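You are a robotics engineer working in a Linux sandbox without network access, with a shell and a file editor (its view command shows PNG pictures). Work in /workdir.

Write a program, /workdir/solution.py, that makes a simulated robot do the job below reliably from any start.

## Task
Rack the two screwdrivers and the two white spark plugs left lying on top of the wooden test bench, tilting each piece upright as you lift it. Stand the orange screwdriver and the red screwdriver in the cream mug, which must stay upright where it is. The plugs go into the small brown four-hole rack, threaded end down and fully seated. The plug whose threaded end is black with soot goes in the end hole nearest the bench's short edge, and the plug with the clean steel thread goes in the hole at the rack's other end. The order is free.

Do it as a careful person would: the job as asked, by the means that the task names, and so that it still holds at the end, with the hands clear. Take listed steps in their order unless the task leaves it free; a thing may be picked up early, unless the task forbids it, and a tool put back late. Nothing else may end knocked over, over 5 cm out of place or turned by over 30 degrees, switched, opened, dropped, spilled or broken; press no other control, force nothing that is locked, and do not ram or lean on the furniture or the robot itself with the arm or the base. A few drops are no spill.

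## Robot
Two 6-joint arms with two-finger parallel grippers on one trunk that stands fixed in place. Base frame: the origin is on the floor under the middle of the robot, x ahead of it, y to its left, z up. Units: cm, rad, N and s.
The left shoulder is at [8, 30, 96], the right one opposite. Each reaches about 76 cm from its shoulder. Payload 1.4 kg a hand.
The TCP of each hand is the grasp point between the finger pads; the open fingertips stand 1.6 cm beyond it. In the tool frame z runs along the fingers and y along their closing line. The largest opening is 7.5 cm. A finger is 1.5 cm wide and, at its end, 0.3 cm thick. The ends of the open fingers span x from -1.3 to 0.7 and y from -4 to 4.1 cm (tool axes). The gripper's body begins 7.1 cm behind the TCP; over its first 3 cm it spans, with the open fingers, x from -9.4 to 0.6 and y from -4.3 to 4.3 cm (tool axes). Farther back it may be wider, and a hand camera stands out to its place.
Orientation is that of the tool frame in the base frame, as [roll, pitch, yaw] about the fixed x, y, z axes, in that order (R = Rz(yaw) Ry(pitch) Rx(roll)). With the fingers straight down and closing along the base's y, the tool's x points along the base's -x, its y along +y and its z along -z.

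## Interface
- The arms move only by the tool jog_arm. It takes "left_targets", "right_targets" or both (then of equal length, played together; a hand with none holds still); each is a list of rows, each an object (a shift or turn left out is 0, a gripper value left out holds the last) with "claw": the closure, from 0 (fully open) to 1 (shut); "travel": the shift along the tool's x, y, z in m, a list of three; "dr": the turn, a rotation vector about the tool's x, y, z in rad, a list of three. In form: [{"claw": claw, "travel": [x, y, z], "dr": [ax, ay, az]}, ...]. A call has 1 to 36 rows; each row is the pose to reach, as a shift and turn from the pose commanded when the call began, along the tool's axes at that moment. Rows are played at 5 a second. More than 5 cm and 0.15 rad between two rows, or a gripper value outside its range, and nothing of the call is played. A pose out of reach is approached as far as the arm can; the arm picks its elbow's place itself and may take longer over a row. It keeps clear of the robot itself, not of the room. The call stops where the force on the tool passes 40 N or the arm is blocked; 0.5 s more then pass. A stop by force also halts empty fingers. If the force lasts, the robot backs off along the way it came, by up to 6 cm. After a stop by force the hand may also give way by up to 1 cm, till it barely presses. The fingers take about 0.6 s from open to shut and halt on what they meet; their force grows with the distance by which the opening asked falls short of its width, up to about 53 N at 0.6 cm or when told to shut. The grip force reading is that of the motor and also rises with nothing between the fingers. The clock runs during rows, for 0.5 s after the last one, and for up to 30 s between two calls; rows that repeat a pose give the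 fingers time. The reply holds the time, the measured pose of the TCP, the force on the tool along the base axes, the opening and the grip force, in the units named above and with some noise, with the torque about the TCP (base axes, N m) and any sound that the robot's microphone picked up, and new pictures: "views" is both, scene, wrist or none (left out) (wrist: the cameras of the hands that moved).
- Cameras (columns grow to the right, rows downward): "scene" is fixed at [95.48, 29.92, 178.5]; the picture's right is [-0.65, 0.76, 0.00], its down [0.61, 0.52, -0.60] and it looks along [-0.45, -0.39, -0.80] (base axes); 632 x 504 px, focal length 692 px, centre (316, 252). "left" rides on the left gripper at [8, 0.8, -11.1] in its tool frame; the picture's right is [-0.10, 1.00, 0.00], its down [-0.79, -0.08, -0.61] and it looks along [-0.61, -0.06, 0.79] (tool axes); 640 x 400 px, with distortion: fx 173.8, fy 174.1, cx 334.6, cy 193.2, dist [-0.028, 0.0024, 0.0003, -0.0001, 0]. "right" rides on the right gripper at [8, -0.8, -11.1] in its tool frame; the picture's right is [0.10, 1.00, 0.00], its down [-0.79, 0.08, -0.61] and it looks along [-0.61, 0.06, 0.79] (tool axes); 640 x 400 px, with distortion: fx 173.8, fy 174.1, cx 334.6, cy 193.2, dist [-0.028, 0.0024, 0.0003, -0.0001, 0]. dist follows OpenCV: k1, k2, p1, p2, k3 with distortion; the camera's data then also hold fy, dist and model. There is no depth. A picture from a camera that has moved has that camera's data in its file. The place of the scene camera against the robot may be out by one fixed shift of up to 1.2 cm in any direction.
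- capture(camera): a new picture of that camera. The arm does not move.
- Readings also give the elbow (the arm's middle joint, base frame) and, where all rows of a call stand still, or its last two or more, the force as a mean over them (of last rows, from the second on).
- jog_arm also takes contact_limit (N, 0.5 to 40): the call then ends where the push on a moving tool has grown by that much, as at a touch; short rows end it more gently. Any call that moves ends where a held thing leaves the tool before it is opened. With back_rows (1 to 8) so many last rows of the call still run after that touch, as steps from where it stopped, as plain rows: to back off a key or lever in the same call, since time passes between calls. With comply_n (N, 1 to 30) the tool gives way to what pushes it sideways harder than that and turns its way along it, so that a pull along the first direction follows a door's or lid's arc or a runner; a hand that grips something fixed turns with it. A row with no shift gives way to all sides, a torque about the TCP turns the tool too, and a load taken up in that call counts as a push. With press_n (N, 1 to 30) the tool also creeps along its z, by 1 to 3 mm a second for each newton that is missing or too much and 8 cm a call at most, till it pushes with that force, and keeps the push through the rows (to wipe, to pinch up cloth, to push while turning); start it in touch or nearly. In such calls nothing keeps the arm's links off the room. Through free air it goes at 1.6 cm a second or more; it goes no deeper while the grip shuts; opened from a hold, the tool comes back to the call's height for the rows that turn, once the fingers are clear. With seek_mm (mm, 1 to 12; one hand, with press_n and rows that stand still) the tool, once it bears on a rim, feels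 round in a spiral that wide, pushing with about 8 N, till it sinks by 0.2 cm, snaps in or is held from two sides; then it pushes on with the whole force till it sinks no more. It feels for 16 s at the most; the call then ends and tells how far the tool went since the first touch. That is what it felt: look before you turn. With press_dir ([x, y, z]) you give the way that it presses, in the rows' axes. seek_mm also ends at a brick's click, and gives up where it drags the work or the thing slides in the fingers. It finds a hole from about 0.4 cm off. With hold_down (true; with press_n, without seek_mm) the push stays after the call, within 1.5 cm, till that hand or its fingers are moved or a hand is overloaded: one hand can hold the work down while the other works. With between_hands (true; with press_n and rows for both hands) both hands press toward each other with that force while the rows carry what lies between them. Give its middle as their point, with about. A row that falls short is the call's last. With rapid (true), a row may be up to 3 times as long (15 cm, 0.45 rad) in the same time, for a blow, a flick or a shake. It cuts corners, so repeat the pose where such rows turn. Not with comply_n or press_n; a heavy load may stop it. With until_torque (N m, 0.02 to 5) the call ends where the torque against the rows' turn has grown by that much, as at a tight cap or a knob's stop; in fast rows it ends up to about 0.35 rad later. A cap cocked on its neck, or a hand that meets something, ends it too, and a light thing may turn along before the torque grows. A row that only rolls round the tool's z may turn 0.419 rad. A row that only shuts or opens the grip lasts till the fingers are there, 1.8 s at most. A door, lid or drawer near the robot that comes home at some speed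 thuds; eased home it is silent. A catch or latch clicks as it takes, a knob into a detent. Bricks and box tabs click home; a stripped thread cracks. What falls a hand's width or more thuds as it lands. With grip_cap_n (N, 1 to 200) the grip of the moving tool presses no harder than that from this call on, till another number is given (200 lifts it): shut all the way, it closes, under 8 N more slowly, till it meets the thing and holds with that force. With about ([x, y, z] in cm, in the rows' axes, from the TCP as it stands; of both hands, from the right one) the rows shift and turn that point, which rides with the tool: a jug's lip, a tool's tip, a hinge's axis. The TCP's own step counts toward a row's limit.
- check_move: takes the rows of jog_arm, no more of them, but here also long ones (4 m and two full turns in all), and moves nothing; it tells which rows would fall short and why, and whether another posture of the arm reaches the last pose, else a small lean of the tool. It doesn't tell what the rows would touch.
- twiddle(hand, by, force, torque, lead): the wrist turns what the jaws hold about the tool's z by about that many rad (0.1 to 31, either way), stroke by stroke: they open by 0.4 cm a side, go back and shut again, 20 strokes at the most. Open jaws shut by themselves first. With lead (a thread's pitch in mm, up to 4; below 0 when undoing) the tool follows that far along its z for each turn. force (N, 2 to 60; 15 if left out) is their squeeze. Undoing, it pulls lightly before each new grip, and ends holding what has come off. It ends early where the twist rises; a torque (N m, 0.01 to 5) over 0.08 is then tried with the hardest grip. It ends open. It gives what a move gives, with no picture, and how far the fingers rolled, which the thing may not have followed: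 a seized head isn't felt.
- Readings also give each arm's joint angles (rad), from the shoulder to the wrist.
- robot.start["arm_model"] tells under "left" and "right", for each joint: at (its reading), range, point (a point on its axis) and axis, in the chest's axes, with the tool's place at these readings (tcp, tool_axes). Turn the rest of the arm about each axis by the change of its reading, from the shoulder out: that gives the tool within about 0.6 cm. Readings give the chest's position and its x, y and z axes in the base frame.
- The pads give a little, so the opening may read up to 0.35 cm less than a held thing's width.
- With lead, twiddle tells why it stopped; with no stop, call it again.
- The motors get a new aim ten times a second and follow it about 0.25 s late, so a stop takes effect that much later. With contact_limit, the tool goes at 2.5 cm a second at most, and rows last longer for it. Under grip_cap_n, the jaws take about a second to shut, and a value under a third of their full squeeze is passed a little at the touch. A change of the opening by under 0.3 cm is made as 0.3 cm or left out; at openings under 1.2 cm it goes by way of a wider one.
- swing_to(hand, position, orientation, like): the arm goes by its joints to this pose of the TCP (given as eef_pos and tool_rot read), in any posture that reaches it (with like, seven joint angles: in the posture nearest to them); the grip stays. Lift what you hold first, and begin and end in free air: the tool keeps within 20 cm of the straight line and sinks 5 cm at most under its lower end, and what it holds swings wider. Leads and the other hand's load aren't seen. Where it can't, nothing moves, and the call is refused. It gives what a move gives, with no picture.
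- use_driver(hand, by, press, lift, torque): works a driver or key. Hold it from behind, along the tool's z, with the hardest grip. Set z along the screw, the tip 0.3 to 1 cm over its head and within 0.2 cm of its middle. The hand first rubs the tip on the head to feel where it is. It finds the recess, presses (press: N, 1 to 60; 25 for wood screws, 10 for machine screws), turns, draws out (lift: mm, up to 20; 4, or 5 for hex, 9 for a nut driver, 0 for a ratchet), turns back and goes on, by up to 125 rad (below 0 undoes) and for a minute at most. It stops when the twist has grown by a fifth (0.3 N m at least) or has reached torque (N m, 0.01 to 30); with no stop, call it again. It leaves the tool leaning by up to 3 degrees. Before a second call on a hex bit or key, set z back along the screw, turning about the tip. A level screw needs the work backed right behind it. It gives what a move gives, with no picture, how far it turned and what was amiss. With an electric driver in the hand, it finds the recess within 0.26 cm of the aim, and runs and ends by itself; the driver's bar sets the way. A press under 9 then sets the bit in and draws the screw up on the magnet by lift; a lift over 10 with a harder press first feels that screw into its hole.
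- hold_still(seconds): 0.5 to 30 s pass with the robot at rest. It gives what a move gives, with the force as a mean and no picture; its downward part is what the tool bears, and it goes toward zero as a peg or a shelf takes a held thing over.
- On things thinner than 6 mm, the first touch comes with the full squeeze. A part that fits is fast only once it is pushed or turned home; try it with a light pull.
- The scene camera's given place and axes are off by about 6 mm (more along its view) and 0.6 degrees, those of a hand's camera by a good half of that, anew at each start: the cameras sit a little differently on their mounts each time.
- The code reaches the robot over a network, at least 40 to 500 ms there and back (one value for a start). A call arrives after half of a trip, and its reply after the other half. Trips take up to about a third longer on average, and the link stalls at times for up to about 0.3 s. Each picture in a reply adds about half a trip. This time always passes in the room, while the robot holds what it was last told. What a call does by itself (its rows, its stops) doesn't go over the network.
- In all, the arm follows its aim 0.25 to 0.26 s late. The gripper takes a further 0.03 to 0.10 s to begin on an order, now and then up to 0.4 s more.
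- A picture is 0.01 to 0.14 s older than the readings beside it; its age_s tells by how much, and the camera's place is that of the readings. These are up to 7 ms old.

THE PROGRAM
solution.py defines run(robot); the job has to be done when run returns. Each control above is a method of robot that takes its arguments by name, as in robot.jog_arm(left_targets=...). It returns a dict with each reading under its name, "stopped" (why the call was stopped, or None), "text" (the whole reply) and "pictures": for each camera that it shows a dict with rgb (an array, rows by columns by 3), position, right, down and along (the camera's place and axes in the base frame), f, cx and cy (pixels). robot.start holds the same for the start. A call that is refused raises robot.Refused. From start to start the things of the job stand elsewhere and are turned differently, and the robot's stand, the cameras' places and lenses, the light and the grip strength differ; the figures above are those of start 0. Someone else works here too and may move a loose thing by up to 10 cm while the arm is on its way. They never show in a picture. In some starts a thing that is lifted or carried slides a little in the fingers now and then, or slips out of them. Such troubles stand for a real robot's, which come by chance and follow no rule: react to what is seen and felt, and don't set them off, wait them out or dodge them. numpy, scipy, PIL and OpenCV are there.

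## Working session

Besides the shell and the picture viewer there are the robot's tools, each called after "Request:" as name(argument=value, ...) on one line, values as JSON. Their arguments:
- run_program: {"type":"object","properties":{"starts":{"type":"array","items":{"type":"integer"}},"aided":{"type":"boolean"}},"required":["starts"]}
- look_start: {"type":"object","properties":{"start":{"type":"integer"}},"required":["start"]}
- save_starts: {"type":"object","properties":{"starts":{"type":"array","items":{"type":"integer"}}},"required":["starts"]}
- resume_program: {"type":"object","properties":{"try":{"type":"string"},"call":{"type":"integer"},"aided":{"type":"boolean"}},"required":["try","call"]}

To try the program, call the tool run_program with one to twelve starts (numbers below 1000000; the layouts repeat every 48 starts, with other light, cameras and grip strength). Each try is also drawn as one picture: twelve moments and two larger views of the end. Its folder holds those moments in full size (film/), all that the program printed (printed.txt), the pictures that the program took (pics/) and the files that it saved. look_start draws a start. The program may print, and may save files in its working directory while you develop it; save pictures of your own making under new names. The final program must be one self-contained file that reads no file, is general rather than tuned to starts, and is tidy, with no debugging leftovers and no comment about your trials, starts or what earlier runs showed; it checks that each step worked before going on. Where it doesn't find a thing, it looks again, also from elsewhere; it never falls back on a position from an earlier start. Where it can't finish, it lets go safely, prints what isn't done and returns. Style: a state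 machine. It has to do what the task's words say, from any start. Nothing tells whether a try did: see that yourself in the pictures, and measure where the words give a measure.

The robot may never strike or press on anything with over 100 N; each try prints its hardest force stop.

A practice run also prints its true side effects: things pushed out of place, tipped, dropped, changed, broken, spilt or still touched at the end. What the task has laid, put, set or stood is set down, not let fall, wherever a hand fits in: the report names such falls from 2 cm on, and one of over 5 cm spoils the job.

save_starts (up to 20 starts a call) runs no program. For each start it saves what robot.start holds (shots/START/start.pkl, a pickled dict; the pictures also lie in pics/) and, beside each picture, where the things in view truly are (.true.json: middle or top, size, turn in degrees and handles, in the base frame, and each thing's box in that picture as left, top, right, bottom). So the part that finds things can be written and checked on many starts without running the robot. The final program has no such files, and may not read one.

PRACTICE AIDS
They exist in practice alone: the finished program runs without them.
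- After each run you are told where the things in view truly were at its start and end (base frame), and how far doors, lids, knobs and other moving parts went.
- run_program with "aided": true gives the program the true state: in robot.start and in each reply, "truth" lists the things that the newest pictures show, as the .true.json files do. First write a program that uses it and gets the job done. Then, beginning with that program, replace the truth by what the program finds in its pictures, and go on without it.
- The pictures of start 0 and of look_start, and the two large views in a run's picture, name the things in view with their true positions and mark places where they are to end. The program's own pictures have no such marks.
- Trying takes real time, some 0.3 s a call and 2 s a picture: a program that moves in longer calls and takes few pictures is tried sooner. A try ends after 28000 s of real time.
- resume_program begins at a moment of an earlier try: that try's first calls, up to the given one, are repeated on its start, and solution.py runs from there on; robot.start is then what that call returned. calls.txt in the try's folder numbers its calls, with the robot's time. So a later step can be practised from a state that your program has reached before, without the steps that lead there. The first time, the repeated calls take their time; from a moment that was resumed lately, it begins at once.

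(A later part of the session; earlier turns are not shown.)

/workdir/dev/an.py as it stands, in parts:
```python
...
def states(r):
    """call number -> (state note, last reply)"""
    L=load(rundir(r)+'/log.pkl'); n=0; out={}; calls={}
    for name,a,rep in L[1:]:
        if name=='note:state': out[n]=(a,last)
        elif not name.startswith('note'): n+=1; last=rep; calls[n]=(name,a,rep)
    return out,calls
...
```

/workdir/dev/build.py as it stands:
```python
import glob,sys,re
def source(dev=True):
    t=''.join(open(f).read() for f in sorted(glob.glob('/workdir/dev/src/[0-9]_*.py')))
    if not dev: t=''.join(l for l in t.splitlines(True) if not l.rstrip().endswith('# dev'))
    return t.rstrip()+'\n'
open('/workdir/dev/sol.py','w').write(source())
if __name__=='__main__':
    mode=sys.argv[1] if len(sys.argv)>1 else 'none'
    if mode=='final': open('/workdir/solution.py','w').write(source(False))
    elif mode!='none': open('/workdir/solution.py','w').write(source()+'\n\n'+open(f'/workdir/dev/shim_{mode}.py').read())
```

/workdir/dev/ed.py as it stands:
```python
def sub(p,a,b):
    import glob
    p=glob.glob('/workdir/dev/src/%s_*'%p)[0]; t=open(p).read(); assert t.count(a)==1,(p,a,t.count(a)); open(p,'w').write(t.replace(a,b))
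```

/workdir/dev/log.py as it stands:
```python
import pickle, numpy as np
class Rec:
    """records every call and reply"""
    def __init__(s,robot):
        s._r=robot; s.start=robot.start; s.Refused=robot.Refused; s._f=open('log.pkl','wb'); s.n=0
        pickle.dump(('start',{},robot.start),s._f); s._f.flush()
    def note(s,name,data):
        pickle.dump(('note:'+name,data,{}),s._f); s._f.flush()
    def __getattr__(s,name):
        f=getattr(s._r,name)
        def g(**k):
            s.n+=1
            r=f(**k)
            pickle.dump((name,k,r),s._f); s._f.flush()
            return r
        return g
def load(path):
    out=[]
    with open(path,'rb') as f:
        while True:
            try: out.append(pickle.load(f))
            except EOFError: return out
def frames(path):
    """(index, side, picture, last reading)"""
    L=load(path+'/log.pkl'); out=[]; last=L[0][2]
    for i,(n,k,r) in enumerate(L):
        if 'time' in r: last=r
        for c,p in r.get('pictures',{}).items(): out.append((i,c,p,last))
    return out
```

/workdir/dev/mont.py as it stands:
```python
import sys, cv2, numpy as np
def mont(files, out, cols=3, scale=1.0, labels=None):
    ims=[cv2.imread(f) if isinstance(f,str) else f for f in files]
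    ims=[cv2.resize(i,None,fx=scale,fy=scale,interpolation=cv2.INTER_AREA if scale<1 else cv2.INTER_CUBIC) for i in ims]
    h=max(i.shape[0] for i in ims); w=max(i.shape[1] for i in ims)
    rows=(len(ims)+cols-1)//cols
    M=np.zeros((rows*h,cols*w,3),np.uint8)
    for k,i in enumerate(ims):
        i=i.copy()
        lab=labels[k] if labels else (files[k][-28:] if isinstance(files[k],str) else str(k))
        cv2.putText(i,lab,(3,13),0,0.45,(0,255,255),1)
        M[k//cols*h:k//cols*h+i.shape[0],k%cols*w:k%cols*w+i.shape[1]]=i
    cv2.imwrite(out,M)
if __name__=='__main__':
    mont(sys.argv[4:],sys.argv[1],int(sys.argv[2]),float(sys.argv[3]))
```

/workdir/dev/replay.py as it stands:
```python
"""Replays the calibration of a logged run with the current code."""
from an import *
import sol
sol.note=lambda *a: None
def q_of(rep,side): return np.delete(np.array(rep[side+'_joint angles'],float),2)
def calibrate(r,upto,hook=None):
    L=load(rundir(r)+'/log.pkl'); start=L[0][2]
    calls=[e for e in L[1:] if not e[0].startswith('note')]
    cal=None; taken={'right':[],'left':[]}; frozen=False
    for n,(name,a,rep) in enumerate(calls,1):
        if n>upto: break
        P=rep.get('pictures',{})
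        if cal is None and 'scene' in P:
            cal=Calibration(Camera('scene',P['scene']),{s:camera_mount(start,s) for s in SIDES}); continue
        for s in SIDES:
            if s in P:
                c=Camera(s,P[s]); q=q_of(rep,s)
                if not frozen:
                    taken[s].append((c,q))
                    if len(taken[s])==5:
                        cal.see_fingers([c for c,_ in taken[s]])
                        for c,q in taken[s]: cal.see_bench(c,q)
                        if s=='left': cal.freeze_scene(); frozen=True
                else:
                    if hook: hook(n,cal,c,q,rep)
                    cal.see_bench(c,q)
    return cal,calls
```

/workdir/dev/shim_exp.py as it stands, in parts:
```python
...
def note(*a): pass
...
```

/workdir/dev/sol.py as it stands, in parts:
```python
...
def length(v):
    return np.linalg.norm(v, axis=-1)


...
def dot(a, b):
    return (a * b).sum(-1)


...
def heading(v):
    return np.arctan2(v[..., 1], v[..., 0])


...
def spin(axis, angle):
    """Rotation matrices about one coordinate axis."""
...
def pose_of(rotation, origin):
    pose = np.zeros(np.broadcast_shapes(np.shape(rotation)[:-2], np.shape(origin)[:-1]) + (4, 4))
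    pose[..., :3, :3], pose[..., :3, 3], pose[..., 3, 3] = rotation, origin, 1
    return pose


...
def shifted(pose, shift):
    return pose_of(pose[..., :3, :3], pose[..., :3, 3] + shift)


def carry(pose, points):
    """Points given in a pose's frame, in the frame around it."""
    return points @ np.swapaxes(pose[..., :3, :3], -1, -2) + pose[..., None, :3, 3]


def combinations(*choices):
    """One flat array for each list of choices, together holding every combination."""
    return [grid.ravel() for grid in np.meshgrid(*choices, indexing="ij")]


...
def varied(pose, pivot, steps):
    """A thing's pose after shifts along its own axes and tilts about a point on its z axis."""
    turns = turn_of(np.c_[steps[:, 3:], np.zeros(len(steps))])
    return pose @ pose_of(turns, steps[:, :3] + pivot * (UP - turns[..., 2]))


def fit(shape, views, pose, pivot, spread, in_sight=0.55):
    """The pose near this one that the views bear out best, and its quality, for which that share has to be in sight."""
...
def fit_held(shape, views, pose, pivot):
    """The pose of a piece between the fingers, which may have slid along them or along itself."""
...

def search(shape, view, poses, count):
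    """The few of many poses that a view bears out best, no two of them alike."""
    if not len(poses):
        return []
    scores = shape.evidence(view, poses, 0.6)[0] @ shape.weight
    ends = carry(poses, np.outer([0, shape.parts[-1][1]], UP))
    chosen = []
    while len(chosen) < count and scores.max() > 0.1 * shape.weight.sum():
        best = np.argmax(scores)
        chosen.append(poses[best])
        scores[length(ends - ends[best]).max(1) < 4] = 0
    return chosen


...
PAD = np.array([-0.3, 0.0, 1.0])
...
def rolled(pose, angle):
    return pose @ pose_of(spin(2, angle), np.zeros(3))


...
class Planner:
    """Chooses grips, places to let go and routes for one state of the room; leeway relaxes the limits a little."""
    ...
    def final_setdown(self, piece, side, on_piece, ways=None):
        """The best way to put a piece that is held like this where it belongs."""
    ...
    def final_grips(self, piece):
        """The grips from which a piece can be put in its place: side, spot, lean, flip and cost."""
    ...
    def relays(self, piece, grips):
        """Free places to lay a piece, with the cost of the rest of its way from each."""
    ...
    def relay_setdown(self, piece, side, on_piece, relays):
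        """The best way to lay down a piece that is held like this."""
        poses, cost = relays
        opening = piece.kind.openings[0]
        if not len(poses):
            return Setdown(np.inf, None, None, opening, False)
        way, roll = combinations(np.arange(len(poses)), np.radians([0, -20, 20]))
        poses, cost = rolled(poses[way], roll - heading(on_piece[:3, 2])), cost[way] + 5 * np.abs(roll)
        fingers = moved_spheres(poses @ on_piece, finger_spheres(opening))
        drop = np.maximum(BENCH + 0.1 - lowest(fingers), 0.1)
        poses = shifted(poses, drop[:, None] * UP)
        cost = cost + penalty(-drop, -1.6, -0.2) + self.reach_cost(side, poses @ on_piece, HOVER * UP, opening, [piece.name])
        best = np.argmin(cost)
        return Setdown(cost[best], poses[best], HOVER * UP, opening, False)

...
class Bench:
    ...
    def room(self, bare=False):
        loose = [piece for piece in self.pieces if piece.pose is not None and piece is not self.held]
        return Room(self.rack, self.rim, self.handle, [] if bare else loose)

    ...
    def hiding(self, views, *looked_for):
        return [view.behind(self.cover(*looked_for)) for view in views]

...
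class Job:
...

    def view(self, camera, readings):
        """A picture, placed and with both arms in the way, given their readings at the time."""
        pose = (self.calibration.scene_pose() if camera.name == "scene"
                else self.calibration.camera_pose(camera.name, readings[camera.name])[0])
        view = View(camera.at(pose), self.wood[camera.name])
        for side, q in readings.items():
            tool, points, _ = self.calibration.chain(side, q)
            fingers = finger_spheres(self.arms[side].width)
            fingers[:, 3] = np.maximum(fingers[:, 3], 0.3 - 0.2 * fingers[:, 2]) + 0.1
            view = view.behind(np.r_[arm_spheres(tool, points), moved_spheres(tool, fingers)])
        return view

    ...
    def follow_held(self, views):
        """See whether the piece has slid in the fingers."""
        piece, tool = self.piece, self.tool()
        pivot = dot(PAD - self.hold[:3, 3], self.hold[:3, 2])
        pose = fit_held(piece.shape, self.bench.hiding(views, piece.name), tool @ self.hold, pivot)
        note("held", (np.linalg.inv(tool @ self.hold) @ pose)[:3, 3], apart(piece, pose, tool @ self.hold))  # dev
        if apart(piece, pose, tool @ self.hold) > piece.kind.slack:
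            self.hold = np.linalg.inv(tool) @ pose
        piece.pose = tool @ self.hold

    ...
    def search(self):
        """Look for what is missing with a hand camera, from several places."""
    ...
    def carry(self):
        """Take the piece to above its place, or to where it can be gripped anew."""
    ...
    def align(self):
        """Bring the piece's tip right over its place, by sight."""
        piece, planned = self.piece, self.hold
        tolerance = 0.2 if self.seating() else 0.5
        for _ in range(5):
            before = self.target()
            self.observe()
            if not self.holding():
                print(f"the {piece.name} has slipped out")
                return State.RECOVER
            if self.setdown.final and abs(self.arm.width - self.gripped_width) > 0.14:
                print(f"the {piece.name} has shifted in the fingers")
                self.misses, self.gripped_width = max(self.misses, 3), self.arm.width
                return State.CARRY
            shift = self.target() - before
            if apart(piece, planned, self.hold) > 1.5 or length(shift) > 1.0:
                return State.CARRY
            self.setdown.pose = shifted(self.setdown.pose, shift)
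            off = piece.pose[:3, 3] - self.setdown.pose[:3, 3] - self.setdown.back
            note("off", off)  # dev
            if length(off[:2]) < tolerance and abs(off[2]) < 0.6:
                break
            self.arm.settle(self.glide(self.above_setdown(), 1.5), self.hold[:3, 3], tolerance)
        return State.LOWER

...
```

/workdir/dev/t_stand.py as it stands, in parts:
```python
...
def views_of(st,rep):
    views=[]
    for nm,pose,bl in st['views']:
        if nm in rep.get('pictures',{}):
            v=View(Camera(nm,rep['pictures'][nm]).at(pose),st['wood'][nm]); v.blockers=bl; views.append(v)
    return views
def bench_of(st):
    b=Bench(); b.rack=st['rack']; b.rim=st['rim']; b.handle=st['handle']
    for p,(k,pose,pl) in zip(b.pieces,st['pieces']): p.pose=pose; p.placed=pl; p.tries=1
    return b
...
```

```bash
cd /workdir/dev; cat > t_sw.py <<'E'
from an import *
import re
tot=0
for d in sorted(glob.glob('/workdir/runs/0[01]*_start*')):
    r=os.path.basename(d)
    if int(r[:3])<7 or not os.path.exists(d+'/log.pkl'): continue
    try: S,_=states(r)
    except Exception as e: continue
    prev=None
    for n,(st,rep) in S.items():
        T=rep.get('truth',[])
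        if st['held'] and st['held']!=prev: tot+=1
        prev=st['held']
        for k,p,pl in st['pieces']:
            if p is None or st['held']!=k: continue
            c=carry(p,np.array([[0,0,4.1 if 'plug' in k else 8.5]]))[0]
            t=[t for t in T if 'centre' in t and ({'cle':'spare','soo':'fouled'}.get(k[:3],'screwdriver')) in t['name']]
            if not t: continue
            t=min(t,key=lambda t:length(np.array(t['centre'])-c))
            tilt=np.degrees(np.arccos(p[2,2])); e=length(np.array(t['centre'])-c)
            dt=abs(tilt-t['tilt']) if 'plug' in k else 0
            if e>1.6 or dt>9: print(r,n,k[:6],'err %.1f'%e,'tilt mine %.0f true %s'%(tilt,t['tilt']),'width',rep['right_grip_width'],rep['left_grip_width'])
print(tot)
E
time python t_sw.py
```

```text
009_start6 225 sooty  err 1.9 tilt mine 90 true 94 width 1.89 3.82
009_start6 227 sooty  err 1.8 tilt mine 91 true 96 width 1.89 3.82
009_start6 229 sooty  err 1.8 tilt mine 90 true 94 width 1.89 3.82
009_start6 231 sooty  err 1.8 tilt mine 91 true 90 width 1.89 3.82
009_start6 233 sooty  err 1.8 tilt mine 90 true 89 width 1.89 3.82
009_start6 236 sooty  err 1.7 tilt mine 91 true 90 width 1.89 3.82
009_start6 238 sooty  err 1.8 tilt mine 90 true 89 width 1.89 3.82
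009_start6 240 sooty  err 1.7 tilt mine 90 true 89 width 1.89 3.82
009_start6 243 sooty  err 1.7 tilt mine 90 true 89 width 1.89 3.82
009_start6 245 sooty  err 1.7 tilt mine 90 true 89 width 1.89 3.82
009_start6 247 sooty  err 1.7 tilt mine 90 true 89 width 1.89 3.82
009_start6 250 sooty  err 1.9 tilt mine 91 true 90 width 1.89 3.82
009_start6 252 sooty  err 1.9 tilt mine 90 true 89 width 1.89 3.82
009_start6 256 sooty  err 1.9 tilt mine 91 true 90 width 1.89 3.82
009_start6 259 sooty  err 1.8 tilt mine 91 true 90 width 1.89 3.82
009_start6 261 sooty  err 1.8 tilt mine 90 true 89 width 1.89 3.82
009_start6 263 sooty  err 1.7 tilt mine 91 true 90 width 1.89 3.82
009_start6 266 sooty  err 1.8 tilt mine 91 true 90 width 1.89 3.82
009_start6 268 sooty  err 1.7 tilt mine 90 true 89 width 1.89 3.82
009_start6 270 sooty  err 1.8 tilt mine 91 true 90 width 1.89 3.82
009_start8 179 clean  err 2.1 tilt mine 90 true 91 width 5.22 0.93
009_start8 181 clean  err 2.0 tilt mine 89 true 90 width 5.22 0.93
011_start12 89 orange err 2.5 tilt mine 6 true 98 width 2.9 7.49
011_start12 93 orange err 2.0 tilt mine 11 true 102 width 2.9 7.49
011_start12 95 orange err 2.0 tilt mine 9 true 99 width 2.9 7.49
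011_start13 238 clean  err 0.3 tilt mine 7 true 21 width 3.79 0.84
011_start13 303 sooty  err 1.6 tilt mine 94 true 85 width 3.79 1.95
011_start15 65 orange err 1.6 tilt mine 25 true 81 width 2.92 7.49
011_start15 156 clean  err 2.1 tilt mine 2 true 3 width 3.85 1.15
011_start15 161 clean  err 2.1 tilt mine 0 true 1 width 3.85 1.15
011_start15 166 clean  err 2.0 tilt mine 2 true 7 width 3.85 1.15
011_start15 169 clean  err 2.0 tilt mine 2 true 5 width 3.85 1.15
011_start15 172 clean  err 2.2 tilt mine 2 true 3 width 3.85 1.15
011_start15 174 clean  err 2.3 tilt mine 1 true 1 width 3.85 1.15
011_start15 178 clean  err 2.3 tilt mine 0 true 0 width 3.85 1.15
011_start15 181 clean  err 2.3 tilt mine 0 true 1 width 3.85 1.15
011_start15 185 clean  err 2.3 tilt mine 0 true 1 width 3.85 1.15
012_start13 236 sooty  err 3.7 tilt mine 3 true 75 width 0.95 3.79
012_start13 238 sooty  err 3.6 tilt mine 0 true 73 width 0.95 3.79
012_start13 240 sooty  err 1.9 tilt mine 2 true 75 width 0.95 3.79
012_start13 242 sooty  err 1.8 tilt mine 3 true 75 width 0.95 3.79
012_start13 245 sooty  err 2.2 tilt mine 1 true 73 width 0.95 3.79
012_start13 249 sooty  err 2.1 tilt mine 0 true 72 width 0.95 3.79
012_start13 272 sooty  err 2.1 tilt mine 1 true 71 width 0.94 3.79
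012_start13 293 sooty  err 1.7 tilt mine 1 true 69 width 0.94 3.79
012_start13 315 sooty  err 2.0 tilt mine 1 true 68 width 0.94 3.79
012_start13 338 sooty  err 1.5 tilt mine 1 true 63 width 0.94 3.79
012_start13 354 sooty  err 1.7 tilt mine 1 true 63 width 0.94 3.79
012_start13 357 sooty  err 1.8 tilt mine 0 true 62 width 0.94 3.79
012_start15 66 clean  err 1.7 tilt mine 3 true 3 width 3.82 1.15
012_start15 68 clean  err 1.6 tilt mine 0 true 0 width 3.82 1.15
012_start15 94 clean  err 1.7 tilt mine 0 true 0 width 3.82 1.15
012_start15 124 clean  err 1.6 tilt mine 0 true 1 width 3.82 1.15
012_start15 153 clean  err 1.7 tilt mine 1 true 0 width 3.82 1.15
012_start15 381 sooty  err 1.5 tilt mine 0 true 13 width 1.15 3.85
012_start15 383 sooty  err 1.5 tilt mine 4 true 14 width 1.15 3.85
013_start13 218 sooty  err 2.0 tilt mine 2 true 92 width 0.87 3.84
013_start13 221 sooty  err 2.4 tilt mine 89 true 5 width 0.87 3.84
013_start13 226 sooty  err 2.7 tilt mine 92 true 2 width 0.87 3.84
013_start13 231 sooty  err 2.5 tilt mine 93 true 13 width 0.87 3.84
013_start13 233 sooty  err 3.3 tilt mine 88 true 18 width 0.87 3.84
013_start13 235 sooty  err 3.2 tilt mine 91 true 34 width 0.87 3.84
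013_start13 237 sooty  err 3.2 tilt mine 89 true 36 width 0.87 3.84
013_start13 239 sooty  err 3.1 tilt mine 90 true 39 width 0.87 3.84
013_start15 159 clean  err 1.8 tilt mine 3 true 4 width 3.85 1.15
013_start22 142 sooty  err 1.6 tilt mine 3 true 4 width 1.12 7.5
013_start22 144 sooty  err 2.2 tilt mine 92 true 85 width 1.12 7.5
013_start22 205 clean  err 1.9 tilt mine 88 true 79 width 3.77 1.97
013_start22 207 clean  err 1.8 tilt mine 90 true 79 width 3.77 1.95
013_start22 211 clean  err 2.4 tilt mine 90 true 79 width 3.77 1.95
013_start23 235 orange err 1.7 tilt mine 17 true 96 width 2.85 7.5
013_start25 40 red sc err 2.5 tilt mine 26 true 96 width 2.86 7.5
013_start25 42 red sc err 2.5 tilt mine 25 true 94 width 2.86 7.5
013_start25 88 orange err 2.0 tilt mine 18 true 100 width 2.92 7.5
013_start25 90 orange err 2.0 tilt mine 17 true 98 width 2.92 7.5
013_start25 113 clean  err 1.7 tilt mine 90 true 90 width 1.17 7.5
013_start25 116 clean  err 1.9 tilt mine 3 true 4 width 1.17 7.5
013_start25 121 clean  err 2.0 tilt mine 1 true 1 width 1.17 7.5
013_start25 129 clean  err 2.9 tilt mine 4 true 2 width 1.15 7.5
013_start25 134 clean  err 1.8 tilt mine 1 true 1 width 1.15 7.5
015_start33 181 clean  err 2.5 tilt mine 3 true 80 width 3.84 0.87
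015_start33 183 clean  err 1.7 tilt mine 90 true 16 width 3.84 0.87
015_start33 185 clean  err 1.5 tilt mine 89 true 16 width 3.84 0.87
015_start33 187 clean  err 1.4 tilt mine 90 true 17 width 3.84 0.87
292
real	0m8.144s
user	0m3.011s
sys	0m3.013s
```

```bash
cd /workdir/dev; cat > t_sw2.py <<'E'
from t_stand import *
def swings(shape, views, pose, pivot):
    out, slide, angle = combinations([0.0, 0.6], np.linspace(-1.0, 2.5, 8), np.radians(np.arange(-150, 151, 7.5)))
    poses = varied(pose, pivot, np.c_[out, np.zeros((len(out), 3)), angle])
    poses = shifted(poses, -slide[:, None] * poses[:, :3, 2])
    return [fit(shape, views, guess, pivot, (0.4, 0.1, 0.4, 0.01, 0.1)) for guess in search(shape, views[0], poses, 3)]
runs=sys.argv[1:]
for r in runs:
    S,_=states(r)
    for n,(st,rep) in S.items():
        if not st['held'] or 'plug' not in st['held']: continue
        b=bench_of(st); piece=[p for p in b.pieces if p.name==st['held']][0]; b.held=piece
        views=b.hiding(views_of(st,rep),piece.name)
        hold=st['hold']; pivot=dot(PAD-hold[:3,3],hold[:3,2])
        q0=fit(piece.shape,views,piece.pose,pivot,(0.1,0.1,0.1,0.01,0.02))[1]
        F=swings(piece.shape,views,piece.pose,pivot)
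        F=[f for f in F if f[0][:3,2]@piece.pose[:3,2]<0.94]
        pose,q=max(F,key=lambda f:f[1],default=(piece.pose,0))
        t=[t for t in rep.get('truth',[]) if 'centre' in t and {'cle':'spare','soo':'fouled'}[piece.name[:3]] in t['name']]
        if not t: continue
        t=t[0]; tilt=lambda p:np.degrees(np.arccos(p[2,2])); cen=lambda p:carry(p,np.array([[0,0,4.1]]))[0]
        swung=abs(tilt(piece.pose)-t['tilt'])>25
        if swung or q>q0-0.05: print(r,n,'SWUNG' if swung else '     ','q0 %.2f q %.2f'%(q0,q),'tilt %.0f -> %.0f true %s'%(tilt(piece.pose),tilt(pose),t['tilt']),np.array(t['centre'])-cen(pose),flush=True)
E
(time python t_sw2.py 012_start13 015_start33 013_start22 013_start25 015_start27 015_start28> o1.txt) & python t_sw2.py 013_start13 012_start15 011_start13 011_start15 015_start26 015_start30 > o2.txt; wait; cat o1.txt o2.txt
```

```text
012_start13 67       q0 0.52 q 0.59 tilt 3 -> 158 true 3 [ 1.02 -0.34 -3.2 ]
012_start13 70       q0 0.53 q 0.59 tilt 0 -> 160 true 0 [ 0.88 -0.25 -3.14]
012_start13 97       q0 0.53 q 0.61 tilt 0 -> 164 true 0 [ 0.7  -0.36 -3.16]
012_start13 124       q0 0.53 q 0.61 tilt 1 -> 159 true 1 [ 0.86 -0.33 -3.12]
012_start13 185       q0 0.56 q 0.61 tilt 0 -> 163 true 2 [ 0.79 -0.35 -3.14]
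012_start13 210       q0 0.52 q 0.60 tilt 0 -> 162 true 1 [ 0.68 -0.29 -2.94]
012_start13 213       q0 0.47 q 0.60 tilt 0 -> 163 true 1 [ 0.67 -0.3  -3.01]
012_start13 236 SWUNG q0 0.31 q 0.69 tilt 3 -> 79 true 75 [ 0.31 -0.4  -0.35]
012_start13 238 SWUNG q0 0.35 q 0.65 tilt 0 -> 72 true 73 [ 0.52 -0.44 -0.16]
012_start13 240 SWUNG q0 0.31 q 0.65 tilt 2 -> 74 true 75 [ 0.32 -0.32 -0.52]
012_start13 242 SWUNG q0 0.27 q 0.56 tilt 3 -> 147 true 75 [ 2.25  0.35 -2.38]
012_start13 245 SWUNG q0 0.29 q 0.67 tilt 1 -> 71 true 73 [ 0.4  -0.46 -0.19]
012_start13 249 SWUNG q0 0.26 q 0.65 tilt 0 -> 70 true 72 [ 0.42 -0.47 -0.13]
012_start13 272 SWUNG q0 0.34 q 0.65 tilt 1 -> 70 true 71 [ 0.31 -0.29 -0.44]
012_start13 293 SWUNG q0 0.35 q 0.62 tilt 1 -> 65 true 69 [ 0.41 -0.51 -0.28]
012_start13 315 SWUNG q0 0.34 q 0.64 tilt 1 -> 63 true 68 [ 0.37 -0.47 -0.27]
012_start13 338 SWUNG q0 0.29 q 0.45 tilt 1 -> 82 true 63 [ 1.91  0.08 -0.23]
012_start13 354 SWUNG q0 0.27 q 0.65 tilt 1 -> 58 true 63 [ 0.22 -0.35 -0.44]
012_start13 357 SWUNG q0 0.30 q 0.65 tilt 0 -> 58 true 62 [ 0.36 -0.42 -0.35]
015_start33 181 SWUNG q0 0.22 q 0.77 tilt 3 -> 78 true 80 [ 0.26 -0.83  0.02]
015_start33 183 SWUNG q0 0.27 q 0.53 tilt 90 -> 134 true 16 [ 1.28  1.05 -2.07]
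015_start33 185 SWUNG q0 0.29 q 0.63 tilt 89 -> 25 true 16 [ 0.6  -0.04 -0.69]
015_start33 187 SWUNG q0 0.31 q 0.49 tilt 90 -> 5 true 17 [ 0.46 -0.08 -0.66]
015_start33 212       q0 0.36 q 0.49 tilt 0 -> 159 true 1 [ 0.63 -0.31 -2.62]
015_start33 241       q0 0.41 q 0.59 tilt 3 -> 158 true 11 [ 1.03 -0.02 -3.34]
015_start33 245       q0 0.40 q 0.38 tilt 0 -> 86 true 9 [ 0.78 -0.2  -0.29]
013_start22 109       q0 0.67 q 0.69 tilt 90 -> 56 true 89 [0.85 1.5  0.36]
013_start22 142       q0 0.67 q 0.63 tilt 3 -> 149 true 4 [ 0.12  1.03 -2.54]
013_start22 144       q0 0.48 q 0.69 tilt 92 -> 66 true 85 [ 0.9   0.13 -0.91]
013_start22 148       q0 0.30 q 0.54 tilt 91 -> 63 true 82 [ 1.61 -0.34 -1.03]
013_start22 174       q0 0.79 q 0.82 tilt 90 -> 21 true 90 [1.47 0.04 4.08]
013_start22 205       q0 0.24 q 0.32 tilt 88 -> 126 true 79 [ 1.13 -0.49 -0.57]
013_start22 207       q0 0.31 q 0.48 tilt 90 -> 65 true 79 [ 0.87 -0.05 -0.99]
013_start22 211       q0 0.28 q 0.44 tilt 90 -> 50 true 79 [ 0.48 -0.05 -1.85]
013_start22 236       q0 0.48 q 0.49 tilt 3 -> 153 true 2 [ 1.32  0.37 -2.78]
013_start25 116       q0 0.37 q 0.48 tilt 3 -> 91 true 4 [ 1.63  2.11 -2.66]
013_start25 121       q0 0.48 q 0.44 tilt 1 -> 95 true 1 [ 1.1   1.76 -2.78]
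013_start25 124       q0 0.43 q 0.50 tilt 0 -> 152 true 1 [-0.73  0.45 -2.98]
013_start25 134       q0 0.53 q 0.51 tilt 1 -> 159 true 1 [-1.31  0.12 -3.18]
013_start25 163       q0 0.55 q 0.55 tilt 0 -> 159 true 2 [-0.85 -0.31 -3.41]
015_start27 166       q0 0.83 q 0.94 tilt 90 -> 134 true 90 [ 0.01 -0.56 -0.6 ]
015_start28 137       q0 0.83 q 0.94 tilt 90 -> 108 true 90 [-0.22 -0.02 -0.27]
015_start28 139       q0 0.71 q 0.76 tilt 92 -> 113 true 92 [-0.09 -0.46  0.94]
015_start28 141       q0 0.81 q 0.89 tilt 90 -> 114 true 90 [ 0.02 -0.47  1.01]
015_start28 188       q0 0.83 q 0.90 tilt 90 -> 13 true 90 [-0.3   0.31  4.12]
013_start13 174       q0 0.53 q 0.56 tilt 6 -> 160 true 8 [-0.08 -0.11 -1.97]
013_start13 218 SWUNG q0 0.22 q 0.90 tilt 2 -> 94 true 92 [ 0.41 -0.45 -0.25]
013_start13 221 SWUNG q0 0.28 q 0.65 tilt 89 -> 26 true 5 [ 0.41  0.29 -1.14]
013_start13 226 SWUNG q0 0.37 q 0.67 tilt 92 -> 24 true 2 [ 0.3   0.3  -1.78]
013_start13 231 SWUNG q0 0.50 q 0.64 tilt 93 -> 12 true 13 [ 0.62 -0.27 -1.89]
013_start13 233 SWUNG q0 0.30 q 0.62 tilt 88 -> 8 true 18 [ 0.8  -0.52 -2.53]
013_start13 235 SWUNG q0 0.00 q 0.51 tilt 91 -> 169 true 34 [ 0.91 -1.26 -0.82]
013_start13 237 SWUNG q0 0.00 q 0.44 tilt 89 -> 176 true 36 [ 0.7  -1.34  0.51]
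013_start13 239 SWUNG q0 0.00 q 0.35 tilt 90 -> 170 true 39 [ 0.81 -2.09  1.75]
013_start13 258       q0 0.46 q 0.50 tilt 1 -> 30 true 2 [-0.36 -1.46 -0.67]
012_start15 223       q0 0.59 q 0.59 tilt 91 -> 61 true 91 [ 0.19 -0.14 -0.04]
012_start15 250       q0 0.57 q 0.53 tilt 0 -> 160 true 1 [-0.41  0.66 -3.96]
012_start15 281       q0 0.58 q 0.60 tilt 0 -> 163 true 0 [-0.73  0.64 -3.16]
012_start15 306       q0 0.56 q 0.54 tilt 0 -> 159 true 0 [-0.66  0.62 -4.01]
012_start15 337       q0 0.57 q 0.60 tilt 0 -> 162 true 1 [-0.88  0.65 -3.15]
012_start15 360       q0 0.58 q 0.58 tilt 0 -> 156 true 1 [-0.53  0.67 -4.28]
012_start15 381       q0 0.43 q 0.61 tilt 0 -> 167 true 13 [-1.28  0.53 -3.51]
012_start15 383       q0 0.56 q 0.59 tilt 4 -> 167 true 14 [-1.34  0.58 -3.39]
012_start15 386       q0 0.50 q 0.60 tilt 0 -> 163 true 9 [-1.04  0.6  -3.29]
011_start13 238       q0 0.51 q 0.53 tilt 7 -> 22 true 21 [ 0.55 -0.62 -0.05]
011_start13 278       q0 0.58 q 0.68 tilt 3 -> 131 true 2 [-0.17  0.54 -2.58]
011_start13 283       q0 0.56 q 0.67 tilt 0 -> 137 true 0 [-0.71  1.24 -2.77]
011_start13 303       q0 0.50 q 0.46 tilt 94 -> 24 true 85 [ 0.4  -0.52 -1.42]
011_start13 305       q0 0.55 q 0.51 tilt 90 -> 49 true 82 [ 1.61 -0.87 -0.67]
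011_start13 307       q0 0.55 q 0.56 tilt 90 -> 137 true 82 [ 1.58 -1.    0.04]
011_start13 351       q0 0.52 q 0.52 tilt 1 -> 120 true 1 [-0.28  0.12 -2.18]
011_start13 353       q0 0.43 q 0.41 tilt 3 -> 80 true 4 [ 0.73 -0.44 -0.91]
011_start15 132       q0 0.60 q 0.56 tilt 91 -> 60 true 93 [ 0.09  0.72 -1.79]
011_start15 156       q0 0.50 q 0.48 tilt 2 -> 118 true 3 [-1.3   1.44 -0.82]
011_start15 161       q0 0.47 q 0.46 tilt 0 -> 117 true 1 [-1.14  1.62 -0.7 ]
011_start15 166       q0 0.43 q 0.48 tilt 2 -> 48 true 7 [-0.41  1.78 -1.25]
011_start15 169       q0 0.49 q 0.44 tilt 2 -> 119 true 5 [-1.41  1.35 -0.79]
011_start15 172       q0 0.39 q 0.43 tilt 2 -> 136 true 3 [ 0.16  2.04 -2.45]
011_start15 174       q0 0.44 q 0.46 tilt 1 -> 117 true 1 [-1.6   1.65 -1.  ]
011_start15 178       q0 0.42 q 0.46 tilt 0 -> 118 true 0 [-1.63  1.65 -0.99]
011_start15 181       q0 0.42 q 0.46 tilt 0 -> 147 true 1 [-1.66  1.55 -0.9 ]
011_start15 185       q0 0.45 q 0.45 tilt 0 -> 116 true 1 [-1.64  1.63 -0.94]
011_start15 214       q0 0.54 q 0.62 tilt 3 -> 120 true 3 [-1.52  1.72 -2.04]
011_start15 219       q0 0.49 q 0.63 tilt 0 -> 127 true 1 [-1.49  1.58 -2.54]
011_start15 221       q0 0.51 q 0.66 tilt 0 -> 127 true 1 [-1.54  1.67 -2.52]
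011_start15 244       q0 0.59 q 0.59 tilt 90 -> 67 true 90 [-0.11  0.68 -0.17]
011_start15 264       q0 0.56 q 0.56 tilt 3 -> 160 true 3 [-0.58  0.99 -3.91]
011_start15 269       q0 0.53 q 0.53 tilt 0 -> 158 true 1 [-0.35  0.89 -4.12]
011_start15 274       q0 0.53 q 0.51 tilt 0 -> 155 true 2 [-0.25  1.02 -4.27]
015_start26 90       q0 0.47 q 0.42 tilt 3 -> 158 true 4 [-0.97  0.   -4.5 ]
real	0m46.505s
user	0m44.371s
sys	0m0.520s
```

```bash
cd /workdir/dev; cat > /tmp/e.py <<'E'
import sys; sys.path.insert(0,'/workdir/dev')
from ed import sub
sub('3','''def search(shape, view, poses, count):''','''def fit_swung(shape, views, pose, slid, pivot):
    """The pose of a piece that has swung about the fingers' closing line, if that fits far better than a slide."""
    out, along, angle = combinations([0.0, 0.6], np.linspace(-1.0, 3.0, 9), np.radians(np.arange(-120, 121, 7.5)))
    poses = varied(pose, pivot, np.c_[out, np.zeros((len(out), 3)), angle])
    poses = shifted(poses, -along[:, None] * poses[:, :3, 2])
    fits = [fit(shape, views, guess, pivot, (0.4, 0.1, 0.4, 0.01, 0.1)) for guess in search(shape, views[0], poses, 4)]
    fits.append((slid, fit(shape, views, slid, pivot, (0.1, 0.1, 0.1, 0.01, 0.02))[1] + 0.27))
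    note("swung", [quality for _, quality in fits])  # dev
    return max(fits, key=lambda found: found[1])[0]


def search(shape, view, poses, count):''')
sub('7','''        """See whether the piece has slid in the fingers."""
        piece, tool = self.piece, self.tool()
        pivot = dot(PAD - self.hold[:3, 3], self.hold[:3, 2])
        pose = fit_held(piece.shape, self.bench.hiding(views, piece.name), tool @ self.hold, pivot)
''','''        """See whether the piece has slid or swung in the fingers."""
        piece, tool = self.piece, self.tool()
        views, pivot = self.bench.hiding(views, piece.name), dot(PAD - self.hold[:3, 3], self.hold[:3, 2])
        pose = fit_held(piece.shape, views, tool @ self.hold, pivot)
        if self.grip_changed():
            pose = fit_swung(piece.shape, views, tool @ self.hold, pose, pivot)
''')
sub('7','''    def view(self, camera, readings):''','''    def grip_changed(self):
        return abs(self.arm.width - self.gripped_width) > 0.14

    def view(self, camera, readings):''')
sub('7','''if self.setdown.final and abs(self.arm.width - self.gripped_width) > 0.14:''','''if self.grip_changed():''')
sub('4','''        """The best way to lay down a piece that is held like this."""
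''','''        """The best way to lay down a piece that is held like this; one that hangs from the fingers goes tip first."""
''')
sub('4','''        way, roll = combinations(np.arange(len(poses)), np.radians([0, -20, 20]))
        poses, cost = rolled(poses[way], roll - heading(on_piece[:3, 2])), cost[way] + 5 * np.abs(roll)
''','''        rolls, pitches = ([0, 180], [15, 30, 42]) if on_piece[2, 2] < -0.75 else ([0, -20, 20], [0])
        way, roll, pitch = combinations(np.arange(len(poses)), np.radians(rolls), np.radians(pitches))
        poses = rolled(poses[way] @ pose_of(spin(1, -pitch), np.zeros(3)), roll - heading(on_piece[:3, 2]))
        cost = cost[way] + 5 * (np.abs(np.sin(roll)) + pitch)
''')
E
python /tmp/e.py; python build.py; cat > t_sw3.py <<'E'
from t_stand import *
from replay import calibrate
import time
for r,n,n0,side in (('015_start33',181,178,'left'),('013_start13',218,None,'right'),('012_start13',236,None,'right'),('011_start13',238,None,'left'),('013_start22',144,None,'right')):
    S,C=states(r); n0=max(k for k in S if k<n)
    st,rep=S[n]; b=bench_of(st); piece=[p for p in b.pieces if p.name==st['held']][0]; b.held=piece
    views=b.hiding(views_of(st,rep),piece.name)
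    tool=piece.pose@np.linalg.inv(st['hold']); hold=S[n0][0]['hold']; pivot=dot(PAD-hold[:3,3],hold[:3,2])
    slid=fit_held(piece.shape,views,tool@hold,pivot)
    sol.note=print
    pose=fit_swung(piece.shape,views,tool@hold,slid,pivot)
    sol.note=lambda *a:None
    t=[t for t in rep.get('truth',[]) if 'centre' in t and {'cle':'spare','soo':'fouled'}[piece.name[:3]] in t['name']][0]
    on=np.linalg.inv(np.linalg.inv(tool)@pose)
    print(r,n,'tilt',np.degrees(np.arccos(pose[2,2])),t['tilt'],np.array(t['centre'])-carry(pose,np.array([[0,0,4.1]]))[0],'on',on[:3,2],on[:3,3])
    cal,_=calibrate(r,29); pl=Planner(cal,b.room(),b.rim)
    f=pl.final_setdown(piece,side,on); rl=pl.relay_setdown(piece,side,on,pl.relays(piece,pl.final_grips(piece)))
    print('  final',f.cost,'relay',rl.cost,rl.pose[:3,3],rl.pose[:3,2],'tool',(rl.pose@on)[:3,2],(rl.pose@on)[:3,0],(rl.pose@on)[:3,3])
E
time python t_sw3.py
```

```text
swung [0.7951947825319187, 0.6642039755949177, 0.27745215529857853, 0.49387125284453953]
015_start33 181 tilt 78.08051165166687 80 [ 0.18 -0.77  0.01] on [-0.37  0.   -0.93] [ 0.14 -0.02  8.85]
  final inf relay 11.711998493741431 [47.83 -8.21 87.14] [-0.93 -0.25  0.26] tool [ 0.77  0.21 -0.6 ] [-0.58 -0.16 -0.8 ] [ 39.61 -10.42  89.57]
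swung [0.8925329607877185, 0.635111990139665, 0.520501802194163, 0.48526935587013587, 0.4983905476815919]
013_start13 218 tilt 93.86435740137422 92 [ 0.42 -0.45 -0.25] on [-0.53  0.   -0.85] [1.12 0.1  8.12]
  final inf relay 10.308996938995747 [54.83  8.   87.14] [-0.84 -0.48  0.26] tool [ 0.59  0.34 -0.73] [-0.63 -0.37 -0.68] [48.24  4.31 90.33]
swung [0.6731546072419206, 0.6149883846857158, 0.4029473108534399, 0.365967704836102, 0.5447061382562652]
012_start13 236 tilt 78.77387031632898 75 [ 0.31 -0.39 -0.34] on [-0.22  0.01 -0.98] [0.41 0.12 7.87]
  final inf relay 11.617993877991495 [55.5   0.5  87.14] [-0.87  0.    0.5 ] tool [ 0.74 -0.   -0.68] [-0.68 -0.05 -0.74] [48.89  0.64 91.42]
swung [0.6139844573777506, 0.5264613540088655, 0.5013333075949988, 0.3930141408463807, 0.7627519174069795]
011_start13 238 tilt 4.788548766216238 21 [ 0.05 -0.1   0.17] on [ 0.88 -0.   -0.48] [-0.8   0.03  7.13]
  final 0.0 relay 9.0 [52.33  5.5  87.14] [-0.87 -0.5   0.  ] tool [ 0.41  0.24 -0.88] [0.76 0.44 0.48] [46.17  1.9  87.94]
swung [0.6644613335050674, 0.2325227163513445, 0.31332679771283256, 0.4883582390305419, 0.7544859772242514]
013_start22 144 tilt 91.960393361849 85 [ 1.41  0.05 -1.71] on [ 0.91  0.   -0.41] [ 0.77 -0.02  6.05]
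  final 16.98395508843681 relay 14.164903916759755 [44.21  2.83 88.54] [ 0.26 -0.97  0.  ] tool [-0.11  0.39 -0.91] [ 0.22 -0.89 -0.41] [45.74 -3.02 87.77]
real	0m41.256s
user	0m38.359s
sys	0m1.872s
```

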